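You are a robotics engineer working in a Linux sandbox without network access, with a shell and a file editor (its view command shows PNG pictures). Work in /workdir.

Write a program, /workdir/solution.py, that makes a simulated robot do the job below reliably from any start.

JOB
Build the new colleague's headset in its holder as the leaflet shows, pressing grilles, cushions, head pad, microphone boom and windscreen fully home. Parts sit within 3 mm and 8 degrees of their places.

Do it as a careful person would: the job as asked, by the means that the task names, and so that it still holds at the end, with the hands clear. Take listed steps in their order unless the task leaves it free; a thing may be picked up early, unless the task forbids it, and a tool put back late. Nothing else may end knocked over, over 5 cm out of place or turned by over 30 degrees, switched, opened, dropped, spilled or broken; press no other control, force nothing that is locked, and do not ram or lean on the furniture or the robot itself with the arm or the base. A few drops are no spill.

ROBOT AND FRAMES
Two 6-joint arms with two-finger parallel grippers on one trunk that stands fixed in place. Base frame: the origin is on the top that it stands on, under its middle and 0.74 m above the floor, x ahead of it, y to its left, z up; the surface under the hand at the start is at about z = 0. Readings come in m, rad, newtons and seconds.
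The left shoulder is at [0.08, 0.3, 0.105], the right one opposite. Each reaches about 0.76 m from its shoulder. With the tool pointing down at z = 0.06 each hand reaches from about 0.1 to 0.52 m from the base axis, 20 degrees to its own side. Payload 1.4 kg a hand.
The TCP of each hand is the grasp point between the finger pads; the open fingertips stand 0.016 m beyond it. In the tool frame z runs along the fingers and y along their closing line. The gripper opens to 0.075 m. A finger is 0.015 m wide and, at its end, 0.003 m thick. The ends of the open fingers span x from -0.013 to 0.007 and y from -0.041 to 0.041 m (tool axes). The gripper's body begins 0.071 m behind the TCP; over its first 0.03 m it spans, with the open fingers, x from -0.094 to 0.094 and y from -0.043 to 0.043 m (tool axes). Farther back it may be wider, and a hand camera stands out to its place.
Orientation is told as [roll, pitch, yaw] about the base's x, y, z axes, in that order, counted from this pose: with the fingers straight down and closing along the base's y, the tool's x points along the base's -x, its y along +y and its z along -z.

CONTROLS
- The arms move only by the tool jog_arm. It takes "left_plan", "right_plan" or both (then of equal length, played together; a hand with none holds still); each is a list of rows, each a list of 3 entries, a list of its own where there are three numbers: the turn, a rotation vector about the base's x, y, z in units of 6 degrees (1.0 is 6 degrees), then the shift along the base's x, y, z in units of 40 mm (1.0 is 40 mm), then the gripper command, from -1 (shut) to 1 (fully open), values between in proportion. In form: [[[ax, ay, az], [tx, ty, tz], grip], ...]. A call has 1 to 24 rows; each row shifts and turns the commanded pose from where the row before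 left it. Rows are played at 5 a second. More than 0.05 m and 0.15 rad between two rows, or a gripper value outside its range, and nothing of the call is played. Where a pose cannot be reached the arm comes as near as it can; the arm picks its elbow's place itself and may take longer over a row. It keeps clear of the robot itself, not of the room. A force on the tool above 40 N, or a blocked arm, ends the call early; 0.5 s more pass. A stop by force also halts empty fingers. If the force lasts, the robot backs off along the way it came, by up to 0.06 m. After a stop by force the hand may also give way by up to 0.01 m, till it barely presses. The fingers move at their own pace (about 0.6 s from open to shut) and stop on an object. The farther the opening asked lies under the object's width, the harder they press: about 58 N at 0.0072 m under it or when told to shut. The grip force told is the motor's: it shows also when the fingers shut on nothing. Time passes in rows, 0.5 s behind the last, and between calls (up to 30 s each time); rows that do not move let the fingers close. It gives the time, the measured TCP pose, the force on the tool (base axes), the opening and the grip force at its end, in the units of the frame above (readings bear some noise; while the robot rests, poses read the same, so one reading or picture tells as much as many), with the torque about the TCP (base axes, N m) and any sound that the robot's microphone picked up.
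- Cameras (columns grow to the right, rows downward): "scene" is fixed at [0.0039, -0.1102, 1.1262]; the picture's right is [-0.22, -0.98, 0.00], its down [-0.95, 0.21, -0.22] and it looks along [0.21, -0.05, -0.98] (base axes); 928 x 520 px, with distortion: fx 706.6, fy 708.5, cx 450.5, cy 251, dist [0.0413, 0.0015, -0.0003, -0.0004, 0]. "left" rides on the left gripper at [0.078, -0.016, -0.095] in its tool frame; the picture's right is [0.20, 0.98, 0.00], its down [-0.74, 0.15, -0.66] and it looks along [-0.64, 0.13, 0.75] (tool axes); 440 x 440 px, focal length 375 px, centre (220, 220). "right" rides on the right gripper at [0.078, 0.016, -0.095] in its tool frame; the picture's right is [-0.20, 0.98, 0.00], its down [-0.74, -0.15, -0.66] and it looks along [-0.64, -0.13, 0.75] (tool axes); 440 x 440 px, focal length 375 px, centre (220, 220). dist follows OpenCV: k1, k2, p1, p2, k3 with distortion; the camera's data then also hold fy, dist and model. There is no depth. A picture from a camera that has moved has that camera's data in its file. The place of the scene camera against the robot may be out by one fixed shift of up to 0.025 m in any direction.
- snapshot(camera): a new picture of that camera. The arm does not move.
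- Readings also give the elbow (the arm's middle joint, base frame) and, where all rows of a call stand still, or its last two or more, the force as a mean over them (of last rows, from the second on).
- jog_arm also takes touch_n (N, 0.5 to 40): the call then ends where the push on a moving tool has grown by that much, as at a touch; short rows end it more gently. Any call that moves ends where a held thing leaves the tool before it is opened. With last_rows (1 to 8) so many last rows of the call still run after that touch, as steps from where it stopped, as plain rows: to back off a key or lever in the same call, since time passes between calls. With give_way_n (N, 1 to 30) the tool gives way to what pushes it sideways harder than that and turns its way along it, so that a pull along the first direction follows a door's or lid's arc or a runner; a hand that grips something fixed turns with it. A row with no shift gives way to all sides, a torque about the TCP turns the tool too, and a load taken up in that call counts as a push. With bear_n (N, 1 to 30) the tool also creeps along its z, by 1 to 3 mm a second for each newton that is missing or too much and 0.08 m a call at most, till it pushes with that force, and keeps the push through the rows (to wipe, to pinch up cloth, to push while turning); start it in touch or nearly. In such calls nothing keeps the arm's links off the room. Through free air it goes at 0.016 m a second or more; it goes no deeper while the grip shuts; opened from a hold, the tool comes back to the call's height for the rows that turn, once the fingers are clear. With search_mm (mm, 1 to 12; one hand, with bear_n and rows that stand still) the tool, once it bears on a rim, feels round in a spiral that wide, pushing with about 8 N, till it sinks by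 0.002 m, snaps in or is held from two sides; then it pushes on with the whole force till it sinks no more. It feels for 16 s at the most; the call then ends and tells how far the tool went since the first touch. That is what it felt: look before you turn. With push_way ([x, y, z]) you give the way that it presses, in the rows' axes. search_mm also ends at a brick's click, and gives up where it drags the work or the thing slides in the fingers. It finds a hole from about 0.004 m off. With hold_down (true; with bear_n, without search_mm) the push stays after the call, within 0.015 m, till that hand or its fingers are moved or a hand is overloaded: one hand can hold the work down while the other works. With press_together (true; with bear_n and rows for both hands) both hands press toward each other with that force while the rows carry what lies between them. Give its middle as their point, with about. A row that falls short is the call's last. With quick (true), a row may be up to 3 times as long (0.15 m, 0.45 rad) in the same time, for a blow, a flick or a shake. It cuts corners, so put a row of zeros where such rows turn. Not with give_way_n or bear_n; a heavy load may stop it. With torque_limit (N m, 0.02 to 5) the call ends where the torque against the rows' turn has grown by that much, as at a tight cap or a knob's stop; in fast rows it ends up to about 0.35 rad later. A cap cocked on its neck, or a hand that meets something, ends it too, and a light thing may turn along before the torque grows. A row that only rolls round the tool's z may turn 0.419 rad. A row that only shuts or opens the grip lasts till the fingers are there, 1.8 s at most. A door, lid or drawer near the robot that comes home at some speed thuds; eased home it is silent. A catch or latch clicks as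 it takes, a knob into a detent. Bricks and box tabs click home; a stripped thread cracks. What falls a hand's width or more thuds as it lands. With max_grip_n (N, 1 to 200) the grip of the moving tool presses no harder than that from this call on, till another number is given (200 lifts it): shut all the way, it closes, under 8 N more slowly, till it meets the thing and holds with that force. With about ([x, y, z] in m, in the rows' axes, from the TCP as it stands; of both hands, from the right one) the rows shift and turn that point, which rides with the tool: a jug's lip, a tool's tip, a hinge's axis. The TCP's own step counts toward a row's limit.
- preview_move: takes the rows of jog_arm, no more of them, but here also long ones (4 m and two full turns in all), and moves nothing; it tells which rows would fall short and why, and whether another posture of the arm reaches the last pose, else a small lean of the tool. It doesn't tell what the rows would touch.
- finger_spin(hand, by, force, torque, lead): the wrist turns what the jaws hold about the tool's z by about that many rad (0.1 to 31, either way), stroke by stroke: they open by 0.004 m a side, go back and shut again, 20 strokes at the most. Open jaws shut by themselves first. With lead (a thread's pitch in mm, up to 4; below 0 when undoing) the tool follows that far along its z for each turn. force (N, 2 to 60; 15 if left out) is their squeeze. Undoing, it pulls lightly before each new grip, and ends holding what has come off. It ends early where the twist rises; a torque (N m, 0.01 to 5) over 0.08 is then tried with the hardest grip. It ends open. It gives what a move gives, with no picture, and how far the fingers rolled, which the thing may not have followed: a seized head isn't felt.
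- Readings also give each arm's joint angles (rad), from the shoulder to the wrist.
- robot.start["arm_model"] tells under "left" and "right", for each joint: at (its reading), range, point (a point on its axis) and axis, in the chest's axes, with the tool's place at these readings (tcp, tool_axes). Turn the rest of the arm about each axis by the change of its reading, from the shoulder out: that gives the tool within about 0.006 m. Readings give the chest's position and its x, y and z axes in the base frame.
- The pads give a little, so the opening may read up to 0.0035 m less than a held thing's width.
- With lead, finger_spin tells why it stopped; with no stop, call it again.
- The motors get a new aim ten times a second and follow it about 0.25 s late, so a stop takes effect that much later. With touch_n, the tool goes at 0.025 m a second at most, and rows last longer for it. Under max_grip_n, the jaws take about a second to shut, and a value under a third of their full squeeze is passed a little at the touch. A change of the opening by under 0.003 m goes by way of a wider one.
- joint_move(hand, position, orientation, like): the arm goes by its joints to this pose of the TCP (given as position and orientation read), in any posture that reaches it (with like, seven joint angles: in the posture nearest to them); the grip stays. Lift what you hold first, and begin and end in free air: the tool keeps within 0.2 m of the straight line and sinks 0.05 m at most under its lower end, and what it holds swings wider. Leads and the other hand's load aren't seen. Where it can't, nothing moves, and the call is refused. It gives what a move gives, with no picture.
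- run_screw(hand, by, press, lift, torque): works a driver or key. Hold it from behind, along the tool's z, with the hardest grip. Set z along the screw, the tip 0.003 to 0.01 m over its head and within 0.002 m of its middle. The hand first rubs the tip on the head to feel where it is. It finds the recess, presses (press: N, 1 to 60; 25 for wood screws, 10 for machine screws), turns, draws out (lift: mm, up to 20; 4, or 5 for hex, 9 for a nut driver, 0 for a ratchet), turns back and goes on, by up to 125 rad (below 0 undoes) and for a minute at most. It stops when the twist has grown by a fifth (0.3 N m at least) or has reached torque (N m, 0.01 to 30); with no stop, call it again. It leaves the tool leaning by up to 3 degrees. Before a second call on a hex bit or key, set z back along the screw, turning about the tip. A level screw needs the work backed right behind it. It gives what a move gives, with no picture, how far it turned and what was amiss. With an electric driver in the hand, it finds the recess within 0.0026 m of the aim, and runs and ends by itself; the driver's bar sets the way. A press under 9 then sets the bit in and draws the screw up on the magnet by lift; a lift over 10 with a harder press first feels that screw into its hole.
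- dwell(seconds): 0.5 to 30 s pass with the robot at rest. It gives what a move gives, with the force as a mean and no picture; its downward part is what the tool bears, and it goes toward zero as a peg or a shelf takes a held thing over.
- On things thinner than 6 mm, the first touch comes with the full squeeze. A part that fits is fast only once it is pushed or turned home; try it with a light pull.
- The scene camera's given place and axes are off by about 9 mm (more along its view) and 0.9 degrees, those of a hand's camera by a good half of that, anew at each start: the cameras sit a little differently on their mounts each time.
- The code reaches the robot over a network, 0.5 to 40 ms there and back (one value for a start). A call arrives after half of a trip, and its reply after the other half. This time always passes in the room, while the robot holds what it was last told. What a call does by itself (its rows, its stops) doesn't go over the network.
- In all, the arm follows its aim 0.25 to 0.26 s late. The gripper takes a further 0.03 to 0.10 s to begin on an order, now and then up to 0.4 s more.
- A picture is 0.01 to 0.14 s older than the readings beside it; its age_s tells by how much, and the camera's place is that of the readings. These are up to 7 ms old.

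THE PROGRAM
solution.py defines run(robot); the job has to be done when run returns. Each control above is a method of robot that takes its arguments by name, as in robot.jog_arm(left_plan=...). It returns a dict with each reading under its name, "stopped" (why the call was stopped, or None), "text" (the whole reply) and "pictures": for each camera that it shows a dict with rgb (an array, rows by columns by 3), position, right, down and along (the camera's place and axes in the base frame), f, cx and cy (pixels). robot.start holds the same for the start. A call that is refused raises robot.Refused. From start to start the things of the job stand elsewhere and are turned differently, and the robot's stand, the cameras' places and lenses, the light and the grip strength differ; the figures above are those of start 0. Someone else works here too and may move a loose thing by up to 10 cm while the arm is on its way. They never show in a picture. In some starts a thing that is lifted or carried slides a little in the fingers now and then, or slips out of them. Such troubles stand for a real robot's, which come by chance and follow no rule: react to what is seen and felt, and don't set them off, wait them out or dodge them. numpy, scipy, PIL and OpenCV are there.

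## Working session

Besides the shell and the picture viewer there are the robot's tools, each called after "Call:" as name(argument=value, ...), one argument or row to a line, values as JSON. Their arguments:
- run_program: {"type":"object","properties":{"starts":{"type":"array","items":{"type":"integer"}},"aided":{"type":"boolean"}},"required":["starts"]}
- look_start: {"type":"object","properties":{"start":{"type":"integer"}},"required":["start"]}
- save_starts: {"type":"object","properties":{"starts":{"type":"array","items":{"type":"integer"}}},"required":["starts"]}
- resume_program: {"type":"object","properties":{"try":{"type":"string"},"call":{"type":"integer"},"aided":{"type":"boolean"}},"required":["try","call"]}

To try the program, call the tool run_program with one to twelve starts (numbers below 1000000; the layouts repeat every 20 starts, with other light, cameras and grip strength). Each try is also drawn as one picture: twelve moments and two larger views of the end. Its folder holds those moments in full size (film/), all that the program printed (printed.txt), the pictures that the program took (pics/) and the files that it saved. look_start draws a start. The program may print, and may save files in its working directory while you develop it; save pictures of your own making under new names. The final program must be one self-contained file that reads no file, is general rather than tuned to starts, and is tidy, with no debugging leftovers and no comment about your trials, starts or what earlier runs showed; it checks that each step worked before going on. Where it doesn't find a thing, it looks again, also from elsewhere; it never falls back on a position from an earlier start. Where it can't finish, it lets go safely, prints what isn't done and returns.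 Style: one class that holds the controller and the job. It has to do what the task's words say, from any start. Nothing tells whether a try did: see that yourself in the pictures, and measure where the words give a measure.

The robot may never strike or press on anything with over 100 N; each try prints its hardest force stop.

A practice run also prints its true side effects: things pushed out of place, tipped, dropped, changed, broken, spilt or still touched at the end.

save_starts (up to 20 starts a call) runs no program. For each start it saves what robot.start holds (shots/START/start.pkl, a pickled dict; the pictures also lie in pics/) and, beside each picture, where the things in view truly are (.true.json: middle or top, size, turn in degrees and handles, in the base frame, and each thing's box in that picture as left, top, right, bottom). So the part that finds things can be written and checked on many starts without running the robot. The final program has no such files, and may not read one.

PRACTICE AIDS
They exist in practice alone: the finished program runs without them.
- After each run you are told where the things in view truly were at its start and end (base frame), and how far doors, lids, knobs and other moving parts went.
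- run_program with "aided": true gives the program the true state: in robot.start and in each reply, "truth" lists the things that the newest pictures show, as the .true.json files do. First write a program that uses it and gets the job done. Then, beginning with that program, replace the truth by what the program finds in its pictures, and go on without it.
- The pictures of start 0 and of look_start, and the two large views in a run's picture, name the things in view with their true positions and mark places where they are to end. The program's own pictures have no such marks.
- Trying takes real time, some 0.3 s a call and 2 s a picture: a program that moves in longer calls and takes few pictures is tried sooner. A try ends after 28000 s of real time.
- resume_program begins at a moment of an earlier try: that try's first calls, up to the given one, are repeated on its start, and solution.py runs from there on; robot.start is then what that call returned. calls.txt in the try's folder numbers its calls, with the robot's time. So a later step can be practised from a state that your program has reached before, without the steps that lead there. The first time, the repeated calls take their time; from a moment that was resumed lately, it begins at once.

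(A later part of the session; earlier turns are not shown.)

```bash
cd /workdir && cat src/4_control.py src/5_seeing.py
```

```text
# ---------------------------------------------------------------- the controller and the job

OPEN = 0.075
FRICTION = np.array([5, 10, 9, 6, 6, 7]) * 1e-3  # rad by which each joint trails its aim
STIFFNESS = np.array([80, 80, 80, 10, 10, 10])  # N m per rad
JOINT_SETS = np.arange(1, 64)[:, None] >> np.arange(6) & 1
PARKED = np.array([-1.0, -0.45, 1.9, 1.25, np.pi / 2, 0])
LOOKOUTS = np.array([PARKED, [-1.6, -0.2, 1.6, 1.25, np.pi / 2, -1.9], [0.2, -0.4, 1.5, 1.5, 1.75, -1.9]])

# The estimate holds for each arm its joints' offsets, their sag per metre of lever, their wander from posture to
# posture, their backlash since the last move and a nudge of its camera; then nudges of the holder and the part at hand.
OFFSET, SAG, WANDER, BACKLASH, MOUNT = np.arange(30).reshape(5, 6)
HOLDER, PART = 60 + np.arange(12).reshape(2, 6)
ARM_DOUBT = np.r_[[25] * 6, [0, 20, 20, 50, 50, 50], [2.5] * 6, [2.5, 1, 1, 1.3, 1.5, 1.5], [5] * 3, [10] * 3] * 1e-3

CELL = 0.004
TABLE_GRID = (260, 420)
TABLE = box(*[(np.arange(count) - first) * CELL for count, first in zip(TABLE_GRID, (40, 210))], (0,))


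def row(step, opening):
    """A row of a plan, in the robot's units."""
    return [list(step[3:] / (6 * DEG)), list(step[:3] / 0.04), 2 * opening / OPEN - 1]


class HeadsetBuilder:
    """Finds the holder and the parts, calibrates the arms by what their cameras see, and builds the headset."""

    def __init__(self, robot):
        self.robot, self.reading = robot, robot.start
        self.arms = [self.new_arm("left", -1, 0), self.new_arm("right", 1, 30)]
        self.x = np.zeros(72)
        self.P = np.diag(np.r_[ARM_DOUBT, ARM_DOUBT, np.zeros(12)] ** 2)
        self.holder_anchor = self.part_anchor = self.leaflet = self.scene_eye = None
        self.loose, self.mounted, self.shunned = [], [], []
        self.snaps = self.pops = 0
        self.bare, self.odds = np.zeros(len(TABLE), bool), np.ones(len(TABLE))
        self.random = np.random.default_rng(0)

    def new_arm(self, name, side, first):
        eye = Rotation.from_matrix([[-0.2018 * side, -0.7395, -0.6422], [0.9794, -0.1524 * side, -0.1323 * side],
                                    [0, -0.6557, 0.755]]).as_matrix()
        arm = Record(name=name, side=side, first=first, eye=pose((0.078, 0.016 * side, -0.095), eye), grip=OPEN,
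                     model=arm_model(self.reading["arm_model"][name], self.reading["chest position"]),
                     held=None, calibrated=False, lag=0.7 * FRICTION, barred=[])
        arm.aim, arm.parked = self.joints(arm), arm_balls(arm.model, side, PARKED)
        return arm

    # ------------------------------------------------------------ where things are

    def joints(self, arm):
        return np.array(self.reading[arm.name + "_joint angles"])[JOINTS]

    def width(self, arm):
        return self.reading[arm.name + "_gripper_width"]

    def holds(self, arm, kind):
        return -0.005 < self.width(arm) - kind.width < 0.0015

    def other(self, arm):
        return self.arms[arm is self.arms[0]]

    def bend(self, arm, q, x):
        """By how much the joints truly stand beyond their readings."""
        own = x[..., arm.first:]
        lever = forward(arm.model, q).jacobian[..., 2, :]
        return own[..., OFFSET] + own[..., WANDER] + own[..., BACKLASH] + own[..., SAG] * lever

    def tool(self, arm, x=None):
        q = self.joints(arm)
        read = pose(self.reading[arm.name + "_position"],
                    Rotation.from_euler("xyz", self.reading[arm.name + "_orientation"]).as_matrix()) @ DOWN
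        bent = q + self.bend(arm, q, self.x if x is None else x)
        return nudge(read, step_between(forward(arm.model, q).tool, forward(arm.model, bent).tool))

    def eye(self, arm, x):
        return nudge(arm.eye, x[..., arm.first + MOUNT])

    def camera(self, arm, x):
        return self.tool(arm, x) @ self.eye(arm, x)

    def holder(self, x=None):
        return nudge(self.holder_anchor, (self.x if x is None else x)[..., HOLDER])

    def part(self, x=None):
        """The pose of the part at hand: in the tool's frame while it is held, else in the base frame."""
        return nudge(self.part_anchor, (self.x if x is None else x)[..., PART])

    def solve(self, arm, T):
        """The joint readings that truly put the tool at T, and their room to the limits."""
        q, room = backward(arm.model, T, self.x[arm.first + OFFSET])
        return q + self.x[arm.first + OFFSET] - self.bend(arm, q, self.x), room

    def forget(self, states, doubt):
        self.x[states], self.P[states], self.P[:, states] = 0, 0, 0
        self.P[np.ix_(states, states)] = doubt

    def loosen(self, states, doubt):
        self.P[np.ix_(states, states)] += doubt

    def expect(self, pose_of, blur):
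        """A pose that follows from the estimate, how it changes with it, and its covariance with blur added."""
        poses = pose_of(self.x + 1e-5 * np.eye(len(self.x) + 1, len(self.x), -1))
        slope = step_between(poses[0], poses[1:]).T / 1e-5
        return Record(pose=poses[0], slope=slope, doubt=slope @ self.P @ slope.T + blur)

    def learn(self, view, shape, seen_as, states, slack, least=0.25, starts=None):
        """Fits a shape that should stand at seen_as(x) in the camera's frame, and corrects the estimate by it.
        Where it fits poorly, it is sought farther around, as if these states had changed (by the covariance slack)."""
        blur = edge_doubt(view, shape, seen_as(self.x))
        expected, tight = self.expect(seen_as, blur), self.P.copy()
        found = best_fit(view, shape, expected.pose, expected.doubt, [expected.pose], 4)
        if found.support < 0.52 or starts is not None:
            self.loosen(states, slack)
            wide = self.expect(seen_as, blur)
            other = best_fit(view, shape, wide.pose, wide.doubt, shifted(wide.pose, AROUND) if starts is None else starts, 7)
            if other.support > max(found.support + 0.03 + 7 / (other.count + 8), least + 0.05) and other.count > 0.6 * found.count:
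                expected, found = wide, other
            else:
                self.P = tight
        if found.support < least:
            return False
        before = self.x.copy()
        for _ in range(2):
            gain = self.P @ expected.slope.T @ np.linalg.inv(expected.doubt)
            self.x = before + gain @ (step_between(expected.pose, found.pose) + expected.slope @ (self.x - before))
            doubt, expected = expected.doubt, self.expect(seen_as, blur)
        self.P -= gain @ (doubt - np.linalg.inv(np.linalg.inv(doubt) + found.information)) @ gain.T
        return True

    # ------------------------------------------------------------ keeping clear

    def solids(self, without=None, frame=True, parts=True):
        """What the arms must not meet. The headset's frame and the loose parts, or one of them, may be left out."""
        found = TRUNK + [solid(flat(*arm.model.point[0, :2]), FOOT_PLATE * MM) for arm in self.arms]
        found += [part_solid(p.kind, p.pose) for p in self.loose if parts and p is not without and p.sure]
        if self.holder_anchor is not None:
            H = self.holder()
            found.append(solid(H @ pose((0.0668, 0, 0)), (0.205, 0.2, 0.06)))
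            found += [solid(H @ pose((0.066, y, 0)), (0.03, 0.05, 0.016)) for y in (-0.1, 0.1)]
            found += [part_solid(s.kind, H @ s.seat) for s in self.mounted]
            if frame:
                found += [solid(H @ pose((0.063, 0, 0.041)), (0.185, 0.166, 0.022), 0.03),
                          solid(H @ pose((-0.036, CUP * MM, 0.037)), (0.022, 0.015, 0.014))]
            foot, width = (flat(0.2, 0), 0.7) if self.leaflet is None else (self.leaflet, 0.44)
            found.append(solid(H @ foot @ LEAFLET_FACE @ pose((0.08, 0, 0.14)), (0.17, width, 0.34)))
        return found

    def clearance(self, arm, q, opening, solids, floor, load=None):
        """For rows of joint readings, with the other arm parked: the least room (m) around the arm, its fingers
        and their load, and the height of the fingers and the load over the floor."""
        state = forward(arm.model, q + self.bend(arm, q, self.x))
        fingers, body = hand_balls(arm.side, opening)
        fingers = fingers if load is None else np.r_[fingers, load]
        hand = np.r_[fingers, body]
        centres, (links, link_radii) = carry(state.tool, hand[:, :3]), link_balls(state.points)
        own = np.linalg.norm(centres[:, :, None] - links[:, None, :6], axis=-1) - hand[:, 3:] - link_radii[:6]
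        centres, radii = np.concatenate([centres, links[:, 5:]], 1), np.r_[hand[:, 3], link_radii[5:]]
        heights = centres[..., 2] - radii
        radii[len(fingers):] += 0.008
        others, other_radii = self.other(arm).parked
        apart = np.linalg.norm(centres[:, len(fingers):, None] - others, axis=-1) - radii[len(fingers):, None] - other_radii
        room = np.min([(gaps(solids, centres) - radii).min(1), own.min((1, 2)) - 0.008, apart.min((1, 2)) - 0.02,
                       gaps(TRUNK, links[:, 7:9]).min(1) - 0.08, heights[:, len(fingers):].min(1) - 0.007], 0)
        return room, heights[:, :len(fingers)].min(1) - floor

    def load(self, arm):
        if arm.held is not None:
            balls = part_balls(arm.held)
            return np.c_[carry(self.part(), balls[:, :3]), balls[:, 3]]

    def rate(self, arm, T, opening, solids, floor=0.001, load=None):
        """The cost of tool poses: low where joints and hand have room, infinite where they can't be taken."""
        q, play = self.solve(arm, T.reshape(-1, 4, 4))
        cost, ok = np.full(len(q), np.inf), play > 0.04
        if ok.any():
            room, height = self.clearance(arm, q[ok], opening, solids, floor, load)
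            crowded = np.clip(1 - room / 0.012, 0, 1) ** 2 + 0.5 * np.clip(1 - play[ok] / 0.2, 0, 1) ** 2
            cost[ok] = np.where((room > 0.001) & (height > 0), crowded, np.inf)
        failed = sum(np.exp(-np.square((q - posture) / 0.2).sum(1)) for posture in arm.barred)
        return (cost + np.where(failed < 1.3, failed, np.inf)).reshape(T.shape[:-2])

    def effort(self, arm, T):
        return np.linalg.norm((self.solve(arm, T)[0] - self.joints(arm)) * (1, 1, 1, 0.6, 0.6, 0.4), axis=-1)

    def route(self, arm, goal):
        """Joint postures that lead to a goal with room all the way, or None."""
        ends = np.array([self.joints(arm), goal])
        tools = forward(arm.model, ends).tool
        lifted, play = backward(arm.model, np.vstack([shifted(tools, z * UP) for z in (0.02, 0.045, 0.08, 0.13)]))
        share = self.random.uniform(-0.1, 1.1, (30, 1))
        vias = np.tile(PARKED, (30, 1)) + self.random.normal(0, 0.25, (30, 6))
        vias[:, [0, 5]] = (ends[0] * (1 - share) + ends[1] * share)[:, [0, 5]]
        nodes = np.vstack([ends, lifted[play > 0.02], np.clip(vias, *(arm.model.limits + (0.05, -0.05)).T)])
        lengths = np.linalg.norm((nodes[:, None] - nodes) * (1, 1, 1, 0.6, 0.6, 0.4), axis=-1) + 0.02
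        solids, load, opening = self.solids(), self.load(arm), max(self.width(arm), arm.grip)

        def margin(q):
            return np.minimum(*self.clearance(arm, q, opening, solids, 0.02, load))

        def blocked(a, b):
            q = np.linspace(nodes[a], nodes[b], 2 + int(lengths[a, b] / 0.03))
            allowed = at_ends - 0.002 + 0.2 * distance(forward(arm.model, q).tool[:, None], tools)
            return (margin(q) < np.minimum(allowed.min(1), 0.012)).any()

        at_ends, refusals = margin(ends), 0
        while refusals < 4:
            total, toward = dijkstra(lengths, indices=1, return_predecessors=True)
            if not np.isfinite(total[0]):
                break
            path = [0]
            while path[-1] != 1:
                path.append(toward[path[-1]])
            legs = list(zip(path, path[1:]))
            cut = [leg for leg in legs if blocked(*leg)]
            if not cut:
                cut, refusals = [legs[i] for i in self.refused_leg(arm, nodes[path])], refusals + 1
            if not cut:
                return nodes[path]
            for a, b in cut:
                lengths[a, b] = lengths[b, a] = np.inf

    def refused_leg(self, arm, postures):
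        """Asks the robot whether it can go through these postures. Lists the first leg that it can't, if any."""
        count = max(24 // (len(postures) - 1), 1)
        q = np.vstack([np.linspace(a, b, count + 1)[1:] for a, b in zip(postures, postures[1:])])[:24]
        tools = forward(arm.model, np.vstack([arm.aim, q])).tool
        reply = self.robot.preview_move(**{arm.name + "_plan": [row(s, arm.grip) for s in step_between(tools[:-1], tools[1:])]})
        return [(int(number) - 1) // count for number in re.findall(r"fall short: row (\d+)", reply["text"])]

    # ------------------------------------------------------------ moving

    def listen(self, reply):
        """Counts the catches that snap in and those that pop out again."""
        self.snaps += reply.get("heard", "").count("snap")
        self.pops += reply.get("heard", "").count("pop")

    def play(self, arm, aims, touching=False, **options):
        """Leads the aims of an arm's joints through these values, a row each. False if it was stopped.
        Raises InterruptedError if the held part leaves the fingers."""
        path = forward(arm.model, np.vstack([arm.aim, aims])).tool
        rows, before, whole = [], self.joints(arm), True
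        for s in step_between(path[:-1], path[1:]):
            count = 1 + int(max(np.linalg.norm(s[:3]) / 0.045, np.linalg.norm(s[3:]) / 0.14))
            rows += [row(s / count, arm.grip)] * count
        while rows and whole:
            self.reading = self.robot.jog_arm(**{arm.name + "_plan": rows[:24]}, **options)
            whole = not self.reading["stopped"] and not any("out of reach" in key for key in self.reading)
            self.listen(self.reading)
            rows = rows[24:]
        q = self.joints(arm)
        if not whole and not self.reading["stopped"]:
            arm.barred.append(aims[-1])
        arm.aim = np.array(aims[-1]) if whole else q
        free = np.linalg.norm(self.reading[arm.name + "_ft_force"]) < 4 or (abs(arm.aim - q) < 4 * FRICTION).all()
        if free and not touching:
            arm.aim = q + np.clip(arm.aim - q, -1.5 * FRICTION, 1.5 * FRICTION)
        kept, wander = np.exp(-np.linalg.norm(q - before) / 1.5), arm.first + WANDER
        self.x[wander] *= kept
        self.P[wander] *= kept
        self.P[:, wander] *= kept
        self.P[wander, wander] += (1 - kept ** 2) * ARM_DOUBT[WANDER] ** 2
        self.forget(arm.first + BACKLASH, np.diag(ARM_DOUBT[BACKLASH] ** 2))
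        if arm.held is not None and (not self.holds(arm, arm.held) or "left the tool" in str(self.reading["stopped"])):
            raise InterruptedError(arm)
        return whole

    def follow(self, arm, postures, speed=1.0):
        """Moves smoothly through joint postures."""
        q = np.vstack([np.linspace(a, b, 30) for a, b in zip(postures, postures[1:])])
< truncated lines 273-334 >
..., 2))).argmin()
        moved, side = JOINT_SETS[best], np.where(way @ J[:3] < -0.03, -1, 1)
        end = np.where(moved, q + steps[best, :, 0] + side * arm.lag, arm.aim)
        back = end - moved * side * (2 * FRICTION + 0.008)
        if self.play(arm, [back, back, back, end, end], touching=True):
            arm.lag += 0.4 * moved * (np.clip(side * (end - self.joints(arm)), 0, 1.5 * FRICTION) - arm.lag)
        return False

    def set_grip(self, arm, opening, **options):
        arm.grip = float(np.clip(opening, 0, OPEN))
        self.play(arm, [arm.aim] * 3, touching=True, **options)

    def press(self, arm, T, point, force):
        """Moves toward T and lets a point of the tool push with this force against what holds it back."""
        q, need, lever = self.joints(arm), self.missing(arm, T), self.tool(arm)[:3, :3] @ point
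        need = need + forward(arm.model, q).jacobian.T @ np.r_[force, np.cross(lever, force)] / STIFFNESS
        end = np.where(abs(need) > 0.003, q + need + np.sign(need) * FRICTION, arm.aim)
        rows = 3 + int(abs(end - arm.aim).max() / 0.02)
        return self.play(arm, np.r_[np.linspace(arm.aim, end, rows)[1:], [end]], touching=True)

    def relax(self, arm):
        """Takes the push off the tool."""
        self.play(arm, np.linspace(arm.aim, self.joints(arm), 4)[1:], touching=True)

    def feel_table(self, arm):
        """Lets the open fingertips touch the table and corrects the estimate by that. False if they meet something else."""
        corners = TIPS + box((-0.006, 0.006), (self.width(arm) / 2 + 0.001) * np.array([-1, 1]), (0,))
        tip = corners[carry(self.tool(arm), corners)[:, 2].argmin()]
        self.press(arm, shifted(self.tool(arm), -(carry(self.tool(arm), [tip])[0, 2] + 0.003) * UP), tip, -1.5 * UP)
        expected = self.expect(lambda x: self.tool(arm, x) @ pose(tip), spread(0.0004, 0))
        height, slope, doubt = expected.pose[2, 3] + 0.0005, expected.slope[2], expected.doubt[2, 2]
        if height < 0.006:
            gain = self.P @ slope / doubt
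            self.x -= gain * height
            self.P -= np.outer(gain, gain) * doubt
        self.relax(arm)
        return height < 0.006

    # ------------------------------------------------------------ seeing

    def picture(self, camera):
        reply = self.robot.snapshot(camera=camera)
        self.listen(reply)
        return view_of(reply["pictures"][camera])

    def overview(self, view=None):
        """A picture of the whole table, with the arms blanked out."""
        view = view or self.picture("scene")
        if self.scene_eye is not None:
            view.camera = self.holder() @ self.scene_eye
        view.hidden = self.arms_in(view)
        return view

    def look(self, arm):
        """A picture from a hand, with its own fingers blanked out."""
        view = self.picture(arm.name)
        self.blank_fingers(arm, view)
        return view

    def blank_fingers(self, arm, view):
        view.camera = self.camera(arm, self.x)
        view.hidden = grown(paint(view, finger_shape(self.width(arm)), inverse(self.eye(arm, self.x))), 3)

    def outlooks(self, arm, point, span, yaws=np.radians(ANY_TURN[::2])):
        """Tool poses from which the camera sees a point, and their cost: low for a steep, free view from about this far."""
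        R = (spun(2, yaws)[:, None] @ spun(1, np.radians([20, 0, -20, -40, -60])) @ DOWN).reshape(-1, 1, 4, 4)
        spans, ray = span * np.array([0.8, 1, 1.3, 1.7, 2.2]), np.array([0, -0.17, 0.985])
        T = (pose(point) @ R @ pose(-carry(arm.eye, np.outer(spans, ray)))).reshape(-1, 4, 4)
        cameras, solids = T @ arm.eye, self.solids()
        sight = np.linspace(cameras[:, :3, 3], point, 12, axis=1)[:, :-2]
        links, radii = link_balls(forward(arm.model, self.solve(arm, T)[0]).points)
        own = np.linalg.norm(sight[:, :, None] - links[:, None, :8], axis=-1) - radii[:8]
        others = np.linalg.norm(sight[:, :, None] - self.other(arm).parked[0], axis=-1) - self.other(arm).parked[1]
        covered = np.min([own.min(2), others.min(2), gaps(solids, sight)], 0).min(1) < 0.003
        return T, (self.rate(arm, T, OPEN, solids, 0.04, self.load(arm)) + 3 * (1 + cameras[:, 2, :3] @ ray) + 3 * covered
                   + 2 * abs(np.log(distance(cameras, pose(point)) / span)) + 0.1 * self.effort(arm, T)
                   + self.random.uniform(0, 0.2, len(T)))

    def look_from(self, arm, poses, cost):
        """A picture from the cheapest of these tool poses that the arm gets to, or None."""
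        for best in cost.argsort()[:4]:
            if np.isfinite(cost[best]) and self.travel(arm, poses[best]):
                return self.look(arm)

    def arms_in(self, view, arm=None):
        """Where a picture shows the arms. arm is the one whose camera took it."""
        mask = np.zeros(view.hidden.shape, np.uint8)
        for other in self.arms:
            q = self.joints(other)
            centres, radii = arm_balls(other.model, other.side, q + self.bend(other, q, self.x))
            for centre, radius in list(zip(carry(inverse(view.camera), centres), radii))[:7 if other is arm else None]:
                if centre[2] > 0.06:
                    u, v = np.clip(pixels(view, centre), -3000, 3000)
                    cv2.circle(mask, (int(u), int(v)), int(0.8 * radius * view.f[0] / centre[2]), 1, -1)
        return mask > 0

    def blank_known(self, view, arm=None):
        """The view with the robot, the holder and the leaflet blanked out too. The arms' foot plates count as table."""
        back, masks = inverse(view.camera), dict(colours(view))
        shape = PLATE_SHAPE + self.assembly() + ([] if self.leaflet is None else placed(LEAFLET_SHAPE, self.leaflet))
        known = paint(view, placed(shape, self.holder()) + [piece(lathe([(50, 0), (50, 60)]), None, 1)], back) > 0
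        plates = [piece(box(*np.outer(FOOT_PLATE, (-0.5, 0.5))) + a.model.point[0] * (1, 1, 0) / MM, None, 1) for a in self.arms]
        plates = (paint(view, plates, back) > 0) & masks["dark"]
        masks.update({"table": masks["table"] | plates, "not dark": masks["not dark"] | plates, "dark": masks["dark"] & ~plates})
        hidden = view.hidden | known | (arm is not None and self.arms_in(view, arm))
        return Record(**{**vars(view), "colours": masks, "hidden": hidden})

    def blank_before(self, view, kind, T):
        """The view with those pieces of the headset blanked out that may hide a part at T."""
        H = self.holder()
        T, eye = inverse(H) @ T, (inverse(H) @ view.camera)[:3, 3]
        toward = (eye - T[:3, 3]) * (1, 1, 0)
        foot, nose = carry(T, np.vstack([p.points for p in kind.shape]))[:, 2].min(), carry(T, [kind.nose])[0]
        front = [p for p in self.assembly() + CUP_WALLS if p.points[:, 2].max() > foot
                 and (p.points.mean(0) - nose) @ toward > 0.006 * np.linalg.norm(toward)]
        return Record(**{**vars(view), "hidden": view.hidden | grown(paint(view, front, inverse(view.camera) @ H), 4)})

    def assembly(self):
        """The shape of the headset as far as it is built."""
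        shape = frame_shape()
        for side in (-1, 1):
            inside = [s for s in self.mounted if np.allclose(s.seat[:2, 3], (0, side * CUP * MM))]
            shape += cup_shape(side, len(inside) + bool(inside))
            shape += placed(inside[-1].kind.shape, inside[-1].seat, 8) if inside else []
        for s in self.mounted:
            shape += placed(s.kind.shape, s.seat, 8) if s.seat[0, 3] else []
        return shape

    def spot_holder(self, view, cells, yaws):
        """The holder's pose in the camera's frame if a picture shows it, else None."""
        for T, _ in spot(view, HOLDER_MARKS, cells, yaws, 0.05)[:5]:
            width = 0.012 * view.f[0] / distance(view.camera, T)
            found = free_fit(view, PLATE_SHAPE + self.assembly(), T, spread((0.02, 0.02, 0.015), (0.04, 0.04, 0.1)), width)
            if found.support > 0.4 and found.count > 100:
                return found.pose

    def see_holder(self, arm, view):
        """Corrects the estimate by the headset in a hand's picture, looking farther around where it doesn't fit."""
        def seen_as(x):
            return inverse(self.camera(arm, x)) @ self.holder(x)

        shape, slack = self.assembly(), spread((0.0012, 0.0012, 0), (0, 0, 0.01))
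        seen = self.learn(view, shape, seen_as, HOLDER, slack, 0.38 if arm.held is None else 0.25)
        if not seen and arm.held is None:
            around = carry(self.holder(), box(np.arange(0.01, 0.17, 0.005), np.arange(-0.08, 0.08, 0.005), (0,)))
            start = self.spot_holder(view, around, heading(self.holder()) + np.radians(np.arange(-16, 17, 4)))
            seen = start is not None and self.learn(view, shape, seen_as, HOLDER, slack, 0.3, [start])
        elif not seen:
            self.loosen(HOLDER, spread((0.002, 0.002, 0.001), (0, 0, 0.02)))
        view.camera = self.camera(arm, self.x)
        return seen

    def see_fingers(self, arm, view):
        """Finds where the camera sits on the hand by the fingers' outlines, and blanks them out anew."""
        ends = Record(**{**vars(view), "hidden": np.indices(view.hidden.shape)[0] >= 340})
        tips = inverse(self.eye(arm, self.x)) @ pose(box(*[(-0.006, 0, 0.006)] * 3))
        seen = self.learn(ends, finger_shape(self.width(arm)), lambda x: inverse(self.eye(arm, x)), arm.first + MOUNT, 0, 0.35, tips)
        self.blank_fingers(arm, view)
        return seen

    def calibrate(self, arm):
        """Learns an arm's errors from its fingers and from the holder, seen from several sides."""
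        arm.calibrated = True
        radial = np.arctan2(*(self.holder()[:2, 3] - arm.model.point[0, :2])[::-1])
        seen = np.zeros(2, int)
        for x, span, roll, arm.grip in ((0.05, 0.27, 0, OPEN), (0.03, 0.2, -70, 0.02), (0.03, 0.2, 70, 0.045), (0.01, 0.15, 0, OPEN)):
            point, yaws = carry(self.holder(), [(x, 0, 0.04)])[0], radial + np.radians([-20, 0, 20]) + roll * DEG
            view = self.look_from(arm, *self.outlooks(arm, point, span, yaws))
            if view is not None:
                seen += self.see_fingers(arm, view), (found := self.see_holder(arm, view))
                if found:
                    self.survey(view, arm)
        return (seen >= (1, 2)).all()

    def see_leaflet(self, view):
        """Finds the leaflet behind the holder, in the holder's frame."""
        H = self.holder()
        yaws = heading(H) + np.radians(np.arange(-15, 16, 3))
        cells = carry(H, box(np.arange(0.17, 0.33, 0.008), np.arange(-0.3, 0.3, 0.01), (0,)))
        places = np.c_[np.repeat(cells, len(yaws), 0), np.tile(yaws, len(cells))]
        fits = [free_fit(view, LEAFLET_SHAPE, T, spread((0.03, 0.03, 0.002), (0.01, 0.02, 0.1)), 10)
                for T, _ in peaks(places, match(view, LEAFLET_MARKS, places, 0.02, 0.85), 0.035)[:8]]
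        best = max(fits, key=lambda f: f.support, default=None)
        if best is not None and best.support > 0.3:
            self.leaflet = inverse(H) @ laid_flat(view, best.pose, 0)

    def survey(self, view, arm=None):
        """Notes the loose parts and the bare table that a picture shows. What a hand's camera shows is
        checked by its outline; what the scene camera shows stays a hint."""
        view = self.blank_known(view, arm)
        table = shows(view, "table", TABLE)
        seen = ~np.isnan(table) & (np.linalg.norm(TABLE - view.camera[:3, 3], axis=1) < (0.55 if arm else 1.8))
        self.bare |= seen & (table == 1)
        self.odds = np.where(seen, 0.1 * self.odds if arm else np.minimum(self.odds, np.where(table == 1, 0.1, np.inf)), self.odds)
        found, fixtures = [], self.solids(parts=False)
        cells = TABLE[seen & (gaps(fixtures, TABLE + 0.008 * UP) > 0.004)]
        for kind in self.wanted():
            for T, score in spot_parts(view, kind, cells, 0.15 if arm else 0.4)[:4]:
                if arm is None:
                    found.append(Record(kind=kind, pose=T, score=score, sure=False))
                elif (fitted := fit_part(view, kind, T)).score * fitted.shown > 0.2:
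                    least = 0.25 if score > 0.9 and kind is STEPS[len(self.mounted)].kind else 0.35
                    found.append(Record(kind=kind, pose=laid_flat(view, fitted.pose, kind.rest), score=fitted.score,
                                        sure=fitted.score > least and fitted.shown > 0.6))
        self.loose = [p for p in self.loose if not (shows(view, "table", carry(p.pose, ring(8, 2) * MM)) == 1).all()]
        found, kept = [p for p in found if gaps(fixtures, p.pose[:3, 3] * (1, 1, 0) + 0.012 * UP) > 0.0065], []
        for p in sorted(sorted(found, key=lambda p: -p.score) + self.loose, key=lambda p: not p.sure):
            if not any(distance(p.pose, o.pose) < 0.022 and (o.sure or o.kind is p.kind) for o in kept):
                kept.append(p)
        self.loose = kept

    def wanted(self):
        return [kind for kind in KINDS if any(s.kind is kind for s in STEPS[len(self.mounted):])]

    def find_holder(self, view):
        """Looks for the holder all over a picture. Gives its pose in the camera's frame, or None."""
        cells = box(np.arange(0.1, 0.65, 0.006), np.arange(-0.5, 0.5, 0.006), (0,))
        seen = self.spot_holder(view, cells, np.radians(np.arange(-90, 91, 5)))
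        if seen is not None:
            self.holder_anchor = laid_flat(view, seen, 0)
            self.forget(HOLDER, spread((0.025, 0.025, 0.0002), (0.0005, 0.0005, 0.04)))
        return seen

    def get_bearings(self):
        """Draws the arms back till the holder and the leaflet are found, and calibrates the arm that is to build."""
        scenes, seen = [self.overview(view_of(self.reading["pictures"]["scene"]))], None
        for posture in LOOKOUTS:
            for arm in self.arms:
                q = self.joints(arm)
                self.follow(arm, [q, np.r_[min(q[0] - 0.4, (q[0] + posture[0]) / 2), q[1:]], posture])
            scenes.insert(0, self.overview())
            for scene in scenes:
                seen = self.find_holder(scene) if seen is None else seen
            for arm in self.arms:
                if self.holder_anchor is None:
                    self.find_holder(self.look(arm))
            for scene in scenes:
                if self.holder_anchor is not None and self.leaflet is None:
                    self.see_leaflet(scene)
            if self.leaflet is not None:
                break
        if self.holder_anchor is None:
            raise RuntimeError("the holder wasn't found")
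        self.prepare(self.arms[self.radii(self.holder()[:3, 3]).argmin()])
        self.scene_eye = inverse(self.holder()) @ scenes[0].camera if seen is None else inverse(seen)
        for scene in scenes[::-1]:
            scene.camera = self.holder() @ self.scene_eye
            self.survey(scene)
```

```bash
cd /workdir && sed -n 270,336p src/4_control.py
```

```text
    def follow(self, arm, postures, speed=1.0):
        """Moves smoothly through joint postures."""
        q = np.vstack([np.linspace(a, b, 30) for a, b in zip(postures, postures[1:])])
        tools = forward(arm.model, q).tool
        steps = step_between(tools[:-1], tools[1:])
        rows = np.r_[0, np.cumsum(np.max([np.linalg.norm(steps[:, :3], axis=1) / 0.028, np.linalg.norm(steps[:, 3:], axis=1) / 0.09,
                                          abs(np.diff(q, axis=0)).max(1) / 0.1], 0))] / speed
        t = np.linspace(0, 1, 3 + int(rows[-1]))[1:]
        aims = np.stack([np.interp(rows[-1] * t * t * (3 - 2 * t), rows, angles) for angles in q.T], -1)
        aims += FRICTION * np.clip((postures[-1] - postures[-2]) / 0.01, -1, 1)
        return self.play(arm, np.r_[aims, aims[-1:]])

    def move(self, arm, goal):
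        """Takes an arm to a posture by a clear way. False if there is none."""
        if self.clearance(arm, self.joints(arm)[None], self.width(arm), self.solids(), 0)[0][0] < -0.002:
            self.lift(arm)
        postures = self.route(arm, goal)
        if postures is None and self.tool(arm)[2, 3] < 0.1 and self.lift(arm):
            postures = self.route(arm, goal)
        return postures is not None and self.follow(arm, postures, 1.0 if arm.held is None else 0.7)

    def travel(self, arm, T):
        """Takes the tool to T, with the other arm out of the way. False if it doesn't get there."""
        self.park(self.other(arm))
        goal, play = self.solve(arm, T)
        return play > 0 and self.move(arm, goal)

    def park(self, arm):
        if not any(abs(self.joints(arm) - PARKED).max() < 0.1 or self.move(arm, PARKED) for _ in range(4)):
            raise RuntimeError(f"the {arm.name} arm finds no clear way back")

    def shift(self, arm, way):
        """A short, straight move that is taken up again where the robot breaks it off."""
        T = shifted(self.tool(arm), way)
        return any(self.steer(arm, T) for _ in range(3))

    def lift(self, arm):
        return self.shift(arm, 0.04 * UP)

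    def missing(self, arm, T):
        """The joint steps that bring the tool from where it is to T."""
        return self.solve(arm, T)[0] - self.solve(arm, self.tool(arm))[0]

    def steer(self, arm, T, pace=0.012):
        """A short, straight move to T, pace metres a row, that makes up for the joints' friction."""
        q, need = self.joints(arm), self.missing(arm, T)
        way = np.sign(need) * (abs(need) > 0.002)
        end = np.where(way == 0, arm.aim, way * np.maximum(way * (q + need) + FRICTION, way * (arm.aim + 0.7 * need)))
        count = 1 + int(max(distance(self.tool(arm), T) / pace, abs(need).max() / 0.07))
        return self.play(arm, end - np.r_[np.linspace(1, 0, count + 1)[1:], 0][:, None] * need * abs(way))

    def trim(self, arm, T, point, way, across, along):
        """Moves those joints that best bring a point of the tool to where it is at T. A joint that sticks can't
        make small steps, so it backs away and comes anew. True if the point lies within the tolerances already."""
        q, now = self.joints(arm), self.tool(arm)
        J = forward(arm.model, q).jacobian
        J[:3] += np.cross(J[3:], now[:3, :3] @ point, axis=0)
        scale = np.diag([1 / across] * 3 + [1 / (0.018 + 10 * across)] * 3)
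        scale[:3, :3] += np.outer(way, way) * (1 / along - 1 / across)
        error = scale @ step_between(now @ pose(point), T @ pose(point))
        if np.linalg.norm(error) < 1:
            return True
        A = scale @ J * JOINT_SETS[:, None]
        steps = np.linalg.solve(A.mT @ A + 400 * np.eye(6), A.mT @ error[:, None])
        best = (((error[:, None] - A @ steps) ** 2).sum((1, 2)) + ((0.002 * A) ** 2).sum((1, 2))).argmin()
        moved, side = JOINT_SETS[best], np.where(way @ J[:3] < -0.03, -1, 1)
        end = np.where(moved, q + steps[best, :, 0] + side * arm.lag, arm.aim)
```

```bash
cd /workdir && cat src/6_handling.py
```

```text
    # ------------------------------------------------------------ finding parts

    def glance(self, point, span):
        """Surveys the table around a point with the hand that sees it best."""
        choices = [(arm, *self.outlooks(arm, point, span)) for arm in self.arms]
        for arm, poses, cost in sorted(choices, key=lambda choice: choice[2].min() + 0.5 * (not choice[0].calibrated)):
            self.prepare(arm)
            arm.grip = OPEN
            view = self.look_from(arm, poses, cost)
            if view is not None:
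                return self.survey(view, arm)

    def prepare(self, arm):
        if not arm.calibrated and not self.calibrate(arm):
            raise RuntimeError(f"the {arm.name} hand's camera doesn't find the holder")

    def find(self, kind):
        """The loose parts of a kind. Follows the hints and searches the table by turns."""
        for turn_number in range(70):
            known = [p for p in self.loose if p.kind is kind and all(distance(p.pose, T) > 0.03 for T in self.shunned)]
            if any(p.sure for p in known):
                return [p for p in known if p.sure]
            if known and turn_number % 3 < 2:
                hint = max(known, key=lambda p: p.score * self.random.uniform(0.6, 1))
                self.glance(hint.pose[:3, 3], 0.2)
                self.loose = [p for p in self.loose if p.sure or p.kind is not kind or distance(p.pose, hint.pose) > 0.03]
            else:
                self.search()
        raise RuntimeError(f"no {kind.name} was found within reach")

    def search(self):
        """Looks where a part most likely lies unseen, and then at the whole table anew."""
        bare = cv2.erode(self.bare.reshape(TABLE_GRID).astype(np.uint8), np.ones((5, 5), np.uint8))
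        table = cv2.fillConvexPoly(np.zeros(TABLE_GRID), cv2.convexHull(cv2.findNonZero(bare)), 1).ravel()
        x, y, _ = carry(inverse(self.holder()), TABLE).T
        likely = (table > 0) & (TABLE[:, 0] > -0.05) & ((x < 0.19) | (abs(y) > 0.2))
        free = (abs(self.radii(TABLE).min(0) - 0.415) < 0.36) & (gaps(self.solids(), TABLE + 0.01 * UP) > 0.005)
        odds = self.odds * np.where(likely, 1, 0.01) * free
        point = TABLE[(cv2.blur(odds.reshape(TABLE_GRID), (31, 31)).ravel() * odds ** 0.25).argmax()]
        self.odds[np.linalg.norm(TABLE - point, axis=1) < 0.05] *= 0.3
        self.glance(point, 0.27)
        self.survey(self.overview())

    def miss(self, kind, point):
        """Notes that a part lies somewhere around this point."""
        self.odds += 10 * np.exp(-np.square((TABLE - point)[:, :2] / 0.09).sum(1))
        self.loose.append(Record(kind=kind, pose=flat(*point[:2], 0, kind.rest), score=1.0, sure=False))

    # ------------------------------------------------------------ planning

    def radii(self, points):
        """How far points lie from each arm's foot."""
        return np.array([np.linalg.norm(points[..., :2] - arm.model.point[0, :2], axis=-1) for arm in self.arms])

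    def reach(self, arm, kind, T, opening, solids, back=0.04 * UP, grips=None, lean=np.pi / 2):
        """By grip and spin: the cost of having the fingers at a part that stands at T, and a step back from it."""
        tools = T @ kind.spins @ (kind.grips if grips is None else grips)[:, None]
        upright = -tools[..., 2, 2]
        return (self.rate(arm, tools, opening, solids, 0.002) + self.rate(arm, shifted(tools, back), opening, solids)
                + np.where(upright > np.cos(lean), 4 - 4 * upright, np.inf) + 0.05 * self.effort(arm, tools))

    def reach_seat(self, arm, step, grips=None):
        """By grip and spin: the cost of bringing a part to its seat. The camera should be able to see its nose."""
        H, grips = self.holder(), step.kind.grips if grips is None else grips
        back = -H[:3, :3] @ step.way * (step.stroke + 0.015)
        radius, blind = np.linalg.norm(arm.model.point[0] - (H @ step.seat)[:3, 3]), grips[:, :3, 0] @ step.kind.nose < 0
        return (self.reach(arm, step.kind, H @ step.seat, step.kind.ajar, self.solids(frame=False), back, grips, step.lean)
                + 2 * radius + 10 * max(radius - 0.5, 0) + 2 * blind[:, None])

    def takes(self, kind, T, solids):
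        """By arm and grip: the cost of taking a part that stands at T."""
        return np.array([self.reach(arm, kind, T, kind.wide, solids, kind.hover).min(1) for arm in self.arms])

    def cheapest(self, cost, part, place=None):
        arm, grip = np.unravel_index(cost.argmin(), cost.shape)
        return Record(cost=cost.min(), arm=self.arms[arm], grip=part.kind.grips[grip], part=part, place=place)

    def plan(self, part, onward):
        """The cheapest way to take a part: for its seat at once, or to set it down in a handier place first.
        onward: by arm and grip, the cost of bringing it to its seat."""
        solids = self.solids(part)
        take = self.takes(part.kind, part.pose, solids)
        plans = [self.cheapest(take + onward, part)]
        if plans[0].cost > onward.min() + 1 and np.isfinite(take).any():
            for T in self.free_places(part.kind, self.arms[onward.min(1).argmin()], solids):
                there = self.takes(part.kind, T, solids)
                plans.append(self.cheapest(take + there + (there + onward).min() + 0.3, part, T))
        return min(plans, key=lambda plan: plan.cost)

    def free_places(self, kind, arm, solids):
        """Poses on the bare table for a part, the handiest for this arm first."""
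        size = int((kind.size[0] / 2 + 0.02) / CELL) * 2 + 1
        bare = cv2.blur(self.bare.reshape(TABLE_GRID).astype(float), (size, size))[::6, ::6].ravel()
        cells = TABLE.reshape(*TABLE_GRID, 3)[::6, ::6].reshape(-1, 3)
        room, radii = gaps(solids, cells) - kind.size[0] / 2, self.radii(cells)
        cost = (abs(radii[int(arm.side > 0)] - 0.3) + abs(np.minimum(radii[int(arm.side < 0)], 0.5) - 0.3)
                + 3 * np.maximum(0.06 - room, 0) + 0.5 * (1 - bare))
        order = [i for i in cost.argsort() if bare[i] > 0.8 and room[i] > 0.02][:12]
        return flat(*cells[order, :2].T[..., None], np.radians([0] if kind.round else ANY_TURN[::3]), kind.rest).reshape(-1, 4, 4)

    def rakes(self, part, angle):
        """Poses of the shut hand that draw a part in this direction, and their cost: with the fingertips
        on the table behind it, or hooked over its top edge."""
        x, _, z = carry(flat(0, 0, heading(part.pose) - angle, part.kind.rest), np.vstack([p.points for p in part.kind.shape])).T
        slopes = np.tan(np.maximum(RAKE_TILTS, 0))
        behind = np.c_[x.min() - 0.008 - slopes * (z.max() - 0.004), 0 * slopes, 0.004 + 0 * slopes]
        hooked = 0 * behind + (x[z > z.max() - 0.003].min() - 0.005, 0, max(z.max() - 0.007, 0.004))
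        swings = np.radians([0, 35, -35])[:, None, None]
        hands = spun(2, swings) @ spun(1, RAKE_TILTS) @ spun(2, np.radians([[90], [-90]])) @ DOWN @ pose(-TIPS)
        tools = flat(*part.pose[:2, 3], angle) @ pose(np.array([behind, hooked])[:, None, None]) @ hands
        return tools, np.reshape([0, 0.4], (2, 1, 1, 1)) + abs(swings) + 1 + tools[..., 2, 2]

    def plan_drag(self, part):
        """The cheapest way to slide a part over the table to where there is more room and an easier reach."""
        kind, solids, plans = part.kind, self.solids(part), []
        turns = spun(2, np.radians([0] if kind.round else [0, 40, -40]))
        for angle in np.radians(np.arange(0, 360, 15)):
            ways = np.outer(np.linspace(0, 0.16, 17), spun(2, angle)[:3, 0])
            path = part.pose[:3, 3] + ways
            room = gaps(solids, path + 0.004 * UP) - kind.size[0] / 2
            blocked = np.maximum.accumulate(room < min(room[0] - 0.002, 0.008))
            cost = 8 * np.maximum(abs(self.radii(path).min(0) - 0.31) - 0.1, 0) + 25 * np.maximum(0.05 - room, 0)
            tools, strain = self.rakes(part, angle)
            for arm in self.arms:
                start = strain + sum(self.rate(arm, shifted(tools, z * UP), 0, solids) for z in (0, 0.03)) / 3
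                for end in [end for end in (3, 6, 9, 12, 16) if not blocked[end] and np.isfinite(start).any()]:
                    best = start.argsort(None)[:20]
                    hands = tools.reshape(-1, 4, 4)[best]
                    total = start.flat[best] + sum(self.rate(arm, shifted(hands, k * ways[end]), 0, solids) for k in (0.5, 1)) / 3
                    plans.append(Record(cost=total.min() + cost[end] + 0.02 * end + self.random.uniform(0, 0.15),
                                        arm=arm, tool=hands[total.argmin()], way=ways[end]))
        plans = sorted(plans, key=lambda plan: plan.cost)[:30]
        for plan in plans:
            plan.cost += 2 * np.mean([np.isinf(self.takes(kind, shifted(T, plan.way), solids)).all() for T in part.pose @ turns])
        return min(plans, key=lambda plan: plan.cost, default=Record(cost=np.inf))

    # ------------------------------------------------------------ handling parts

    def see_part(self, arm, kind):
        """Corrects the estimate by the part that lies before the fingers."""
        return self.learn(self.blank_before(self.look(arm), kind, self.part()), kind.shape,
                          lambda x: inverse(self.camera(arm, x)) @ self.part(x), PART, spread((0.002, 0.002, 0.001), 0.05), 0.3)

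    def see_held(self, arm, view):
        """Corrects the estimate by the part in the fingers, and blanks it out of the view."""
        def seen_as(x):
            return inverse(self.eye(arm, x)) @ self.part(x)

        self.loosen(PART, spread((0.0002, 0.00005, 0.0002), (0.003, 0.01, 0.005)))
        shape, free = arm.held.shape, self.blank_before(view, arm.held, self.tool(arm) @ self.part())
        covered = len(outline(free, shape, seen_as(self.x)).points) < 15
        seen = covered or self.learn(free, shape, seen_as, PART, spread((0.003, 0.0003, 0.003), (0.03, 0.12, 0.03)))
        view.hidden = view.hidden | grown(paint(view, shape, seen_as(self.x)), 3)
        return seen

    def hover(self, arm, part, T, opening):
        """Goes to T and looks whether a part still lies where it was seen. If so, that is now the part at hand."""
        arm.grip = opening
        if not self.travel(arm, T):
            arm.barred.append(self.solve(arm, T)[0])
            return False
        if abs(self.width(arm) - opening) > 0.002:
            self.set_grip(arm, opening)
        self.loose = [p for p in self.loose if p.kind is not part.kind or distance(p.pose, part.pose) > 0.015]
        self.survey(self.look(arm), arm)
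        near = [p for p in self.loose if p.kind is part.kind and p.sure and distance(p.pose, part.pose) < 0.015]
        if not near:
            arm.barred.append(self.joints(arm))
            self.miss(part.kind, part.pose[:3, 3])
            return False
        self.part_anchor = near[0].pose
        self.forget(PART, spread((0.005, 0.005, 0.0002), (0.002, 0.002, 0.1)))
        return True

    def strike_off(self, kind):
        """Takes the part at hand off the list of loose parts."""
        self.loose = [p for p in self.loose if p.kind is not kind or distance(p.pose, self.part()) > 0.02]

    def drag(self, part):
        """Slides a part that can't be taken where it lies."""
        kind, plan = part.kind, self.plan_drag(part)
        if not np.isfinite(plan.cost):
            return self.shunned.append(part.pose)
        arm, over = plan.arm, (kind.size[2] + 0.012 - carry(plan.tool, [TIPS])[0, 2]) * UP
        self.prepare(arm)
        middle = (part.pose[:3, 3] - carry(plan.tool, [TIPS])[0]) * (0.5, 0.5, 0)
        if self.hover(arm, part, shifted(plan.tool, middle + over + 0.015 * UP), 0) and self.see_part(arm, kind):
            start = shifted(plan.tool, (self.part() - part.pose)[:3, 3])
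            self.steer(arm, shifted(start, over))
            for share in np.linspace(0, 1, 2 + int(np.linalg.norm(plan.way) / 0.02)):
                self.press(arm, shifted(start, share * plan.way), TIPS, -0.5 * UP)
            self.relax(arm)
            self.steer(arm, shifted(start, plan.way + over + 0.02 * UP))
            self.strike_off(kind)
            self.miss(kind, self.part()[:3, 3] + plan.way)

    def pick(self, arm, part, grip):
        """Takes a loose part with this grip. False if it isn't where it was seen, or wasn't caught."""
        kind = part.kind
        self.prepare(arm)
        spin = kind.spins[self.reach(arm, kind, part.pose, kind.wide, self.solids(part), kind.hover, grip[None]).argmin()]
        if not self.hover(arm, part, shifted(part.pose @ spin @ grip, kind.hover), kind.wide):
            return False
        turns = np.linalg.norm(step_between(self.part() @ kind.spins @ grip, self.tool(arm))[:, 3:], axis=1)
        if turns.min() > 0.25 or not self.grasp(arm, kind, kind.spins[turns.argmin()] @ grip):
            return False
        self.lift(arm)
        return self.see_held(arm, self.look(arm))

    def grasp(self, arm, kind, grip):
        """Comes down on the part at hand, guided by the camera, and shuts the fingers. Goes back up if that fails."""
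        there = all(self.steer(arm, shifted(self.part() @ grip, height * UP)) and self.see_part(arm, kind)
                    for height in (kind.size[2] + 0.01, 0.003))
        there = there and (self.part()[2, 3] > 0.02 or self.feel_table(arm)) and self.steer(arm, self.part() @ grip)
        for tolerance in (0.0012, 0.0015, 0.0018, 0.0022, 0.003) * there:
            self.see_part(arm, kind)
            if self.trim(arm, self.part() @ grip, PADS, -UP, tolerance, 0.7 * tolerance):
                break
        if not there or distance(self.tool(arm), self.part() @ grip) > 0.004:
            arm.barred.append(self.solve(arm, self.part() @ grip)[0])
            self.lift(arm)
            return False
        slip = step_between(inverse(grip), inverse(self.tool(arm)) @ self.part())
        self.set_grip(arm, 0, max_grip_n=30)
        self.strike_off(kind)
        if not self.holds(arm, kind):
            self.miss(kind, self.part()[:3, 3])
            self.let_go(arm, kind.wide)
            return False
        arm.held, self.part_anchor = kind, nudge(inverse(grip), slip * (1, 0, 1, kind.round, 1, kind.round))
        self.forget(PART, spread((0.001, 0.0005, 0.0006), (0.015, 0.03, 0.03)))
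        return True

    def let_go(self, arm, opening):
        arm.held = None
        self.set_grip(arm, opening)
        self.lift(arm)

    def put_down(self, arm, places):
        """Sets the held part down on the table, at the first of these places that it gets to."""
        kind = arm.held
        for T in places:
            cost = self.reach(arm, kind, shifted(T, 0.005 * UP), kind.wide, self.solids(), grips=inverse(self.part())[None])[0]
            T = T @ kind.spins[cost.argmin()]
            if np.isfinite(cost.min()) and self.travel(arm, shifted(T @ inverse(self.part()), 0.035 * UP)):
                self.see_held(arm, self.look(arm))
                self.steer(arm, shifted(T @ inverse(self.part()), 0.004 * UP))
                self.press(arm, T @ inverse(self.part()), self.part()[:3, 3], -2 * UP)
                self.relax(arm)
                self.loose.append(Record(kind=kind, pose=flat(*(self.tool(arm) @ self.part())[:2, 3], heading(T), kind.rest),
                                         score=1.0, sure=True))
                return self.let_go(arm, kind.wide)
        raise RuntimeError(f"the {kind.name} can't be set down")

    def empty_hands(self):
        for arm in self.arms:
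            if arm.held is not None:
                self.put_down(arm, self.free_places(arm.held, arm, self.solids()))

    def follow_drop(self, arm):
        """Draws a hand up from where its part left it, and notes where to look for that."""
        kind, arm.held, point = arm.held, None, (self.tool(arm) @ self.part())[:3, 3]
        self.lift(arm)
        self.miss(kind, point)

    def fetch(self, step, noise):
        """Does the next thing that it takes to get a step's part into a hand. Gives the arm once that is done."""
        onward = np.array([self.reach_seat(arm, step).min(1) for arm in self.arms])
        onward += self.random.uniform(0, noise, onward.shape)
        plan = min((self.plan(part, onward) for part in self.find(step.kind)), key=lambda plan: plan.cost)
        if not np.isfinite(plan.cost):
            self.drag(plan.part)
        elif self.pick(plan.arm, plan.part, plan.grip):
            if plan.place is None:
                return plan.arm
            self.put_down(plan.arm, [plan.place, *self.free_places(step.kind, plan.arm, self.solids())])
```

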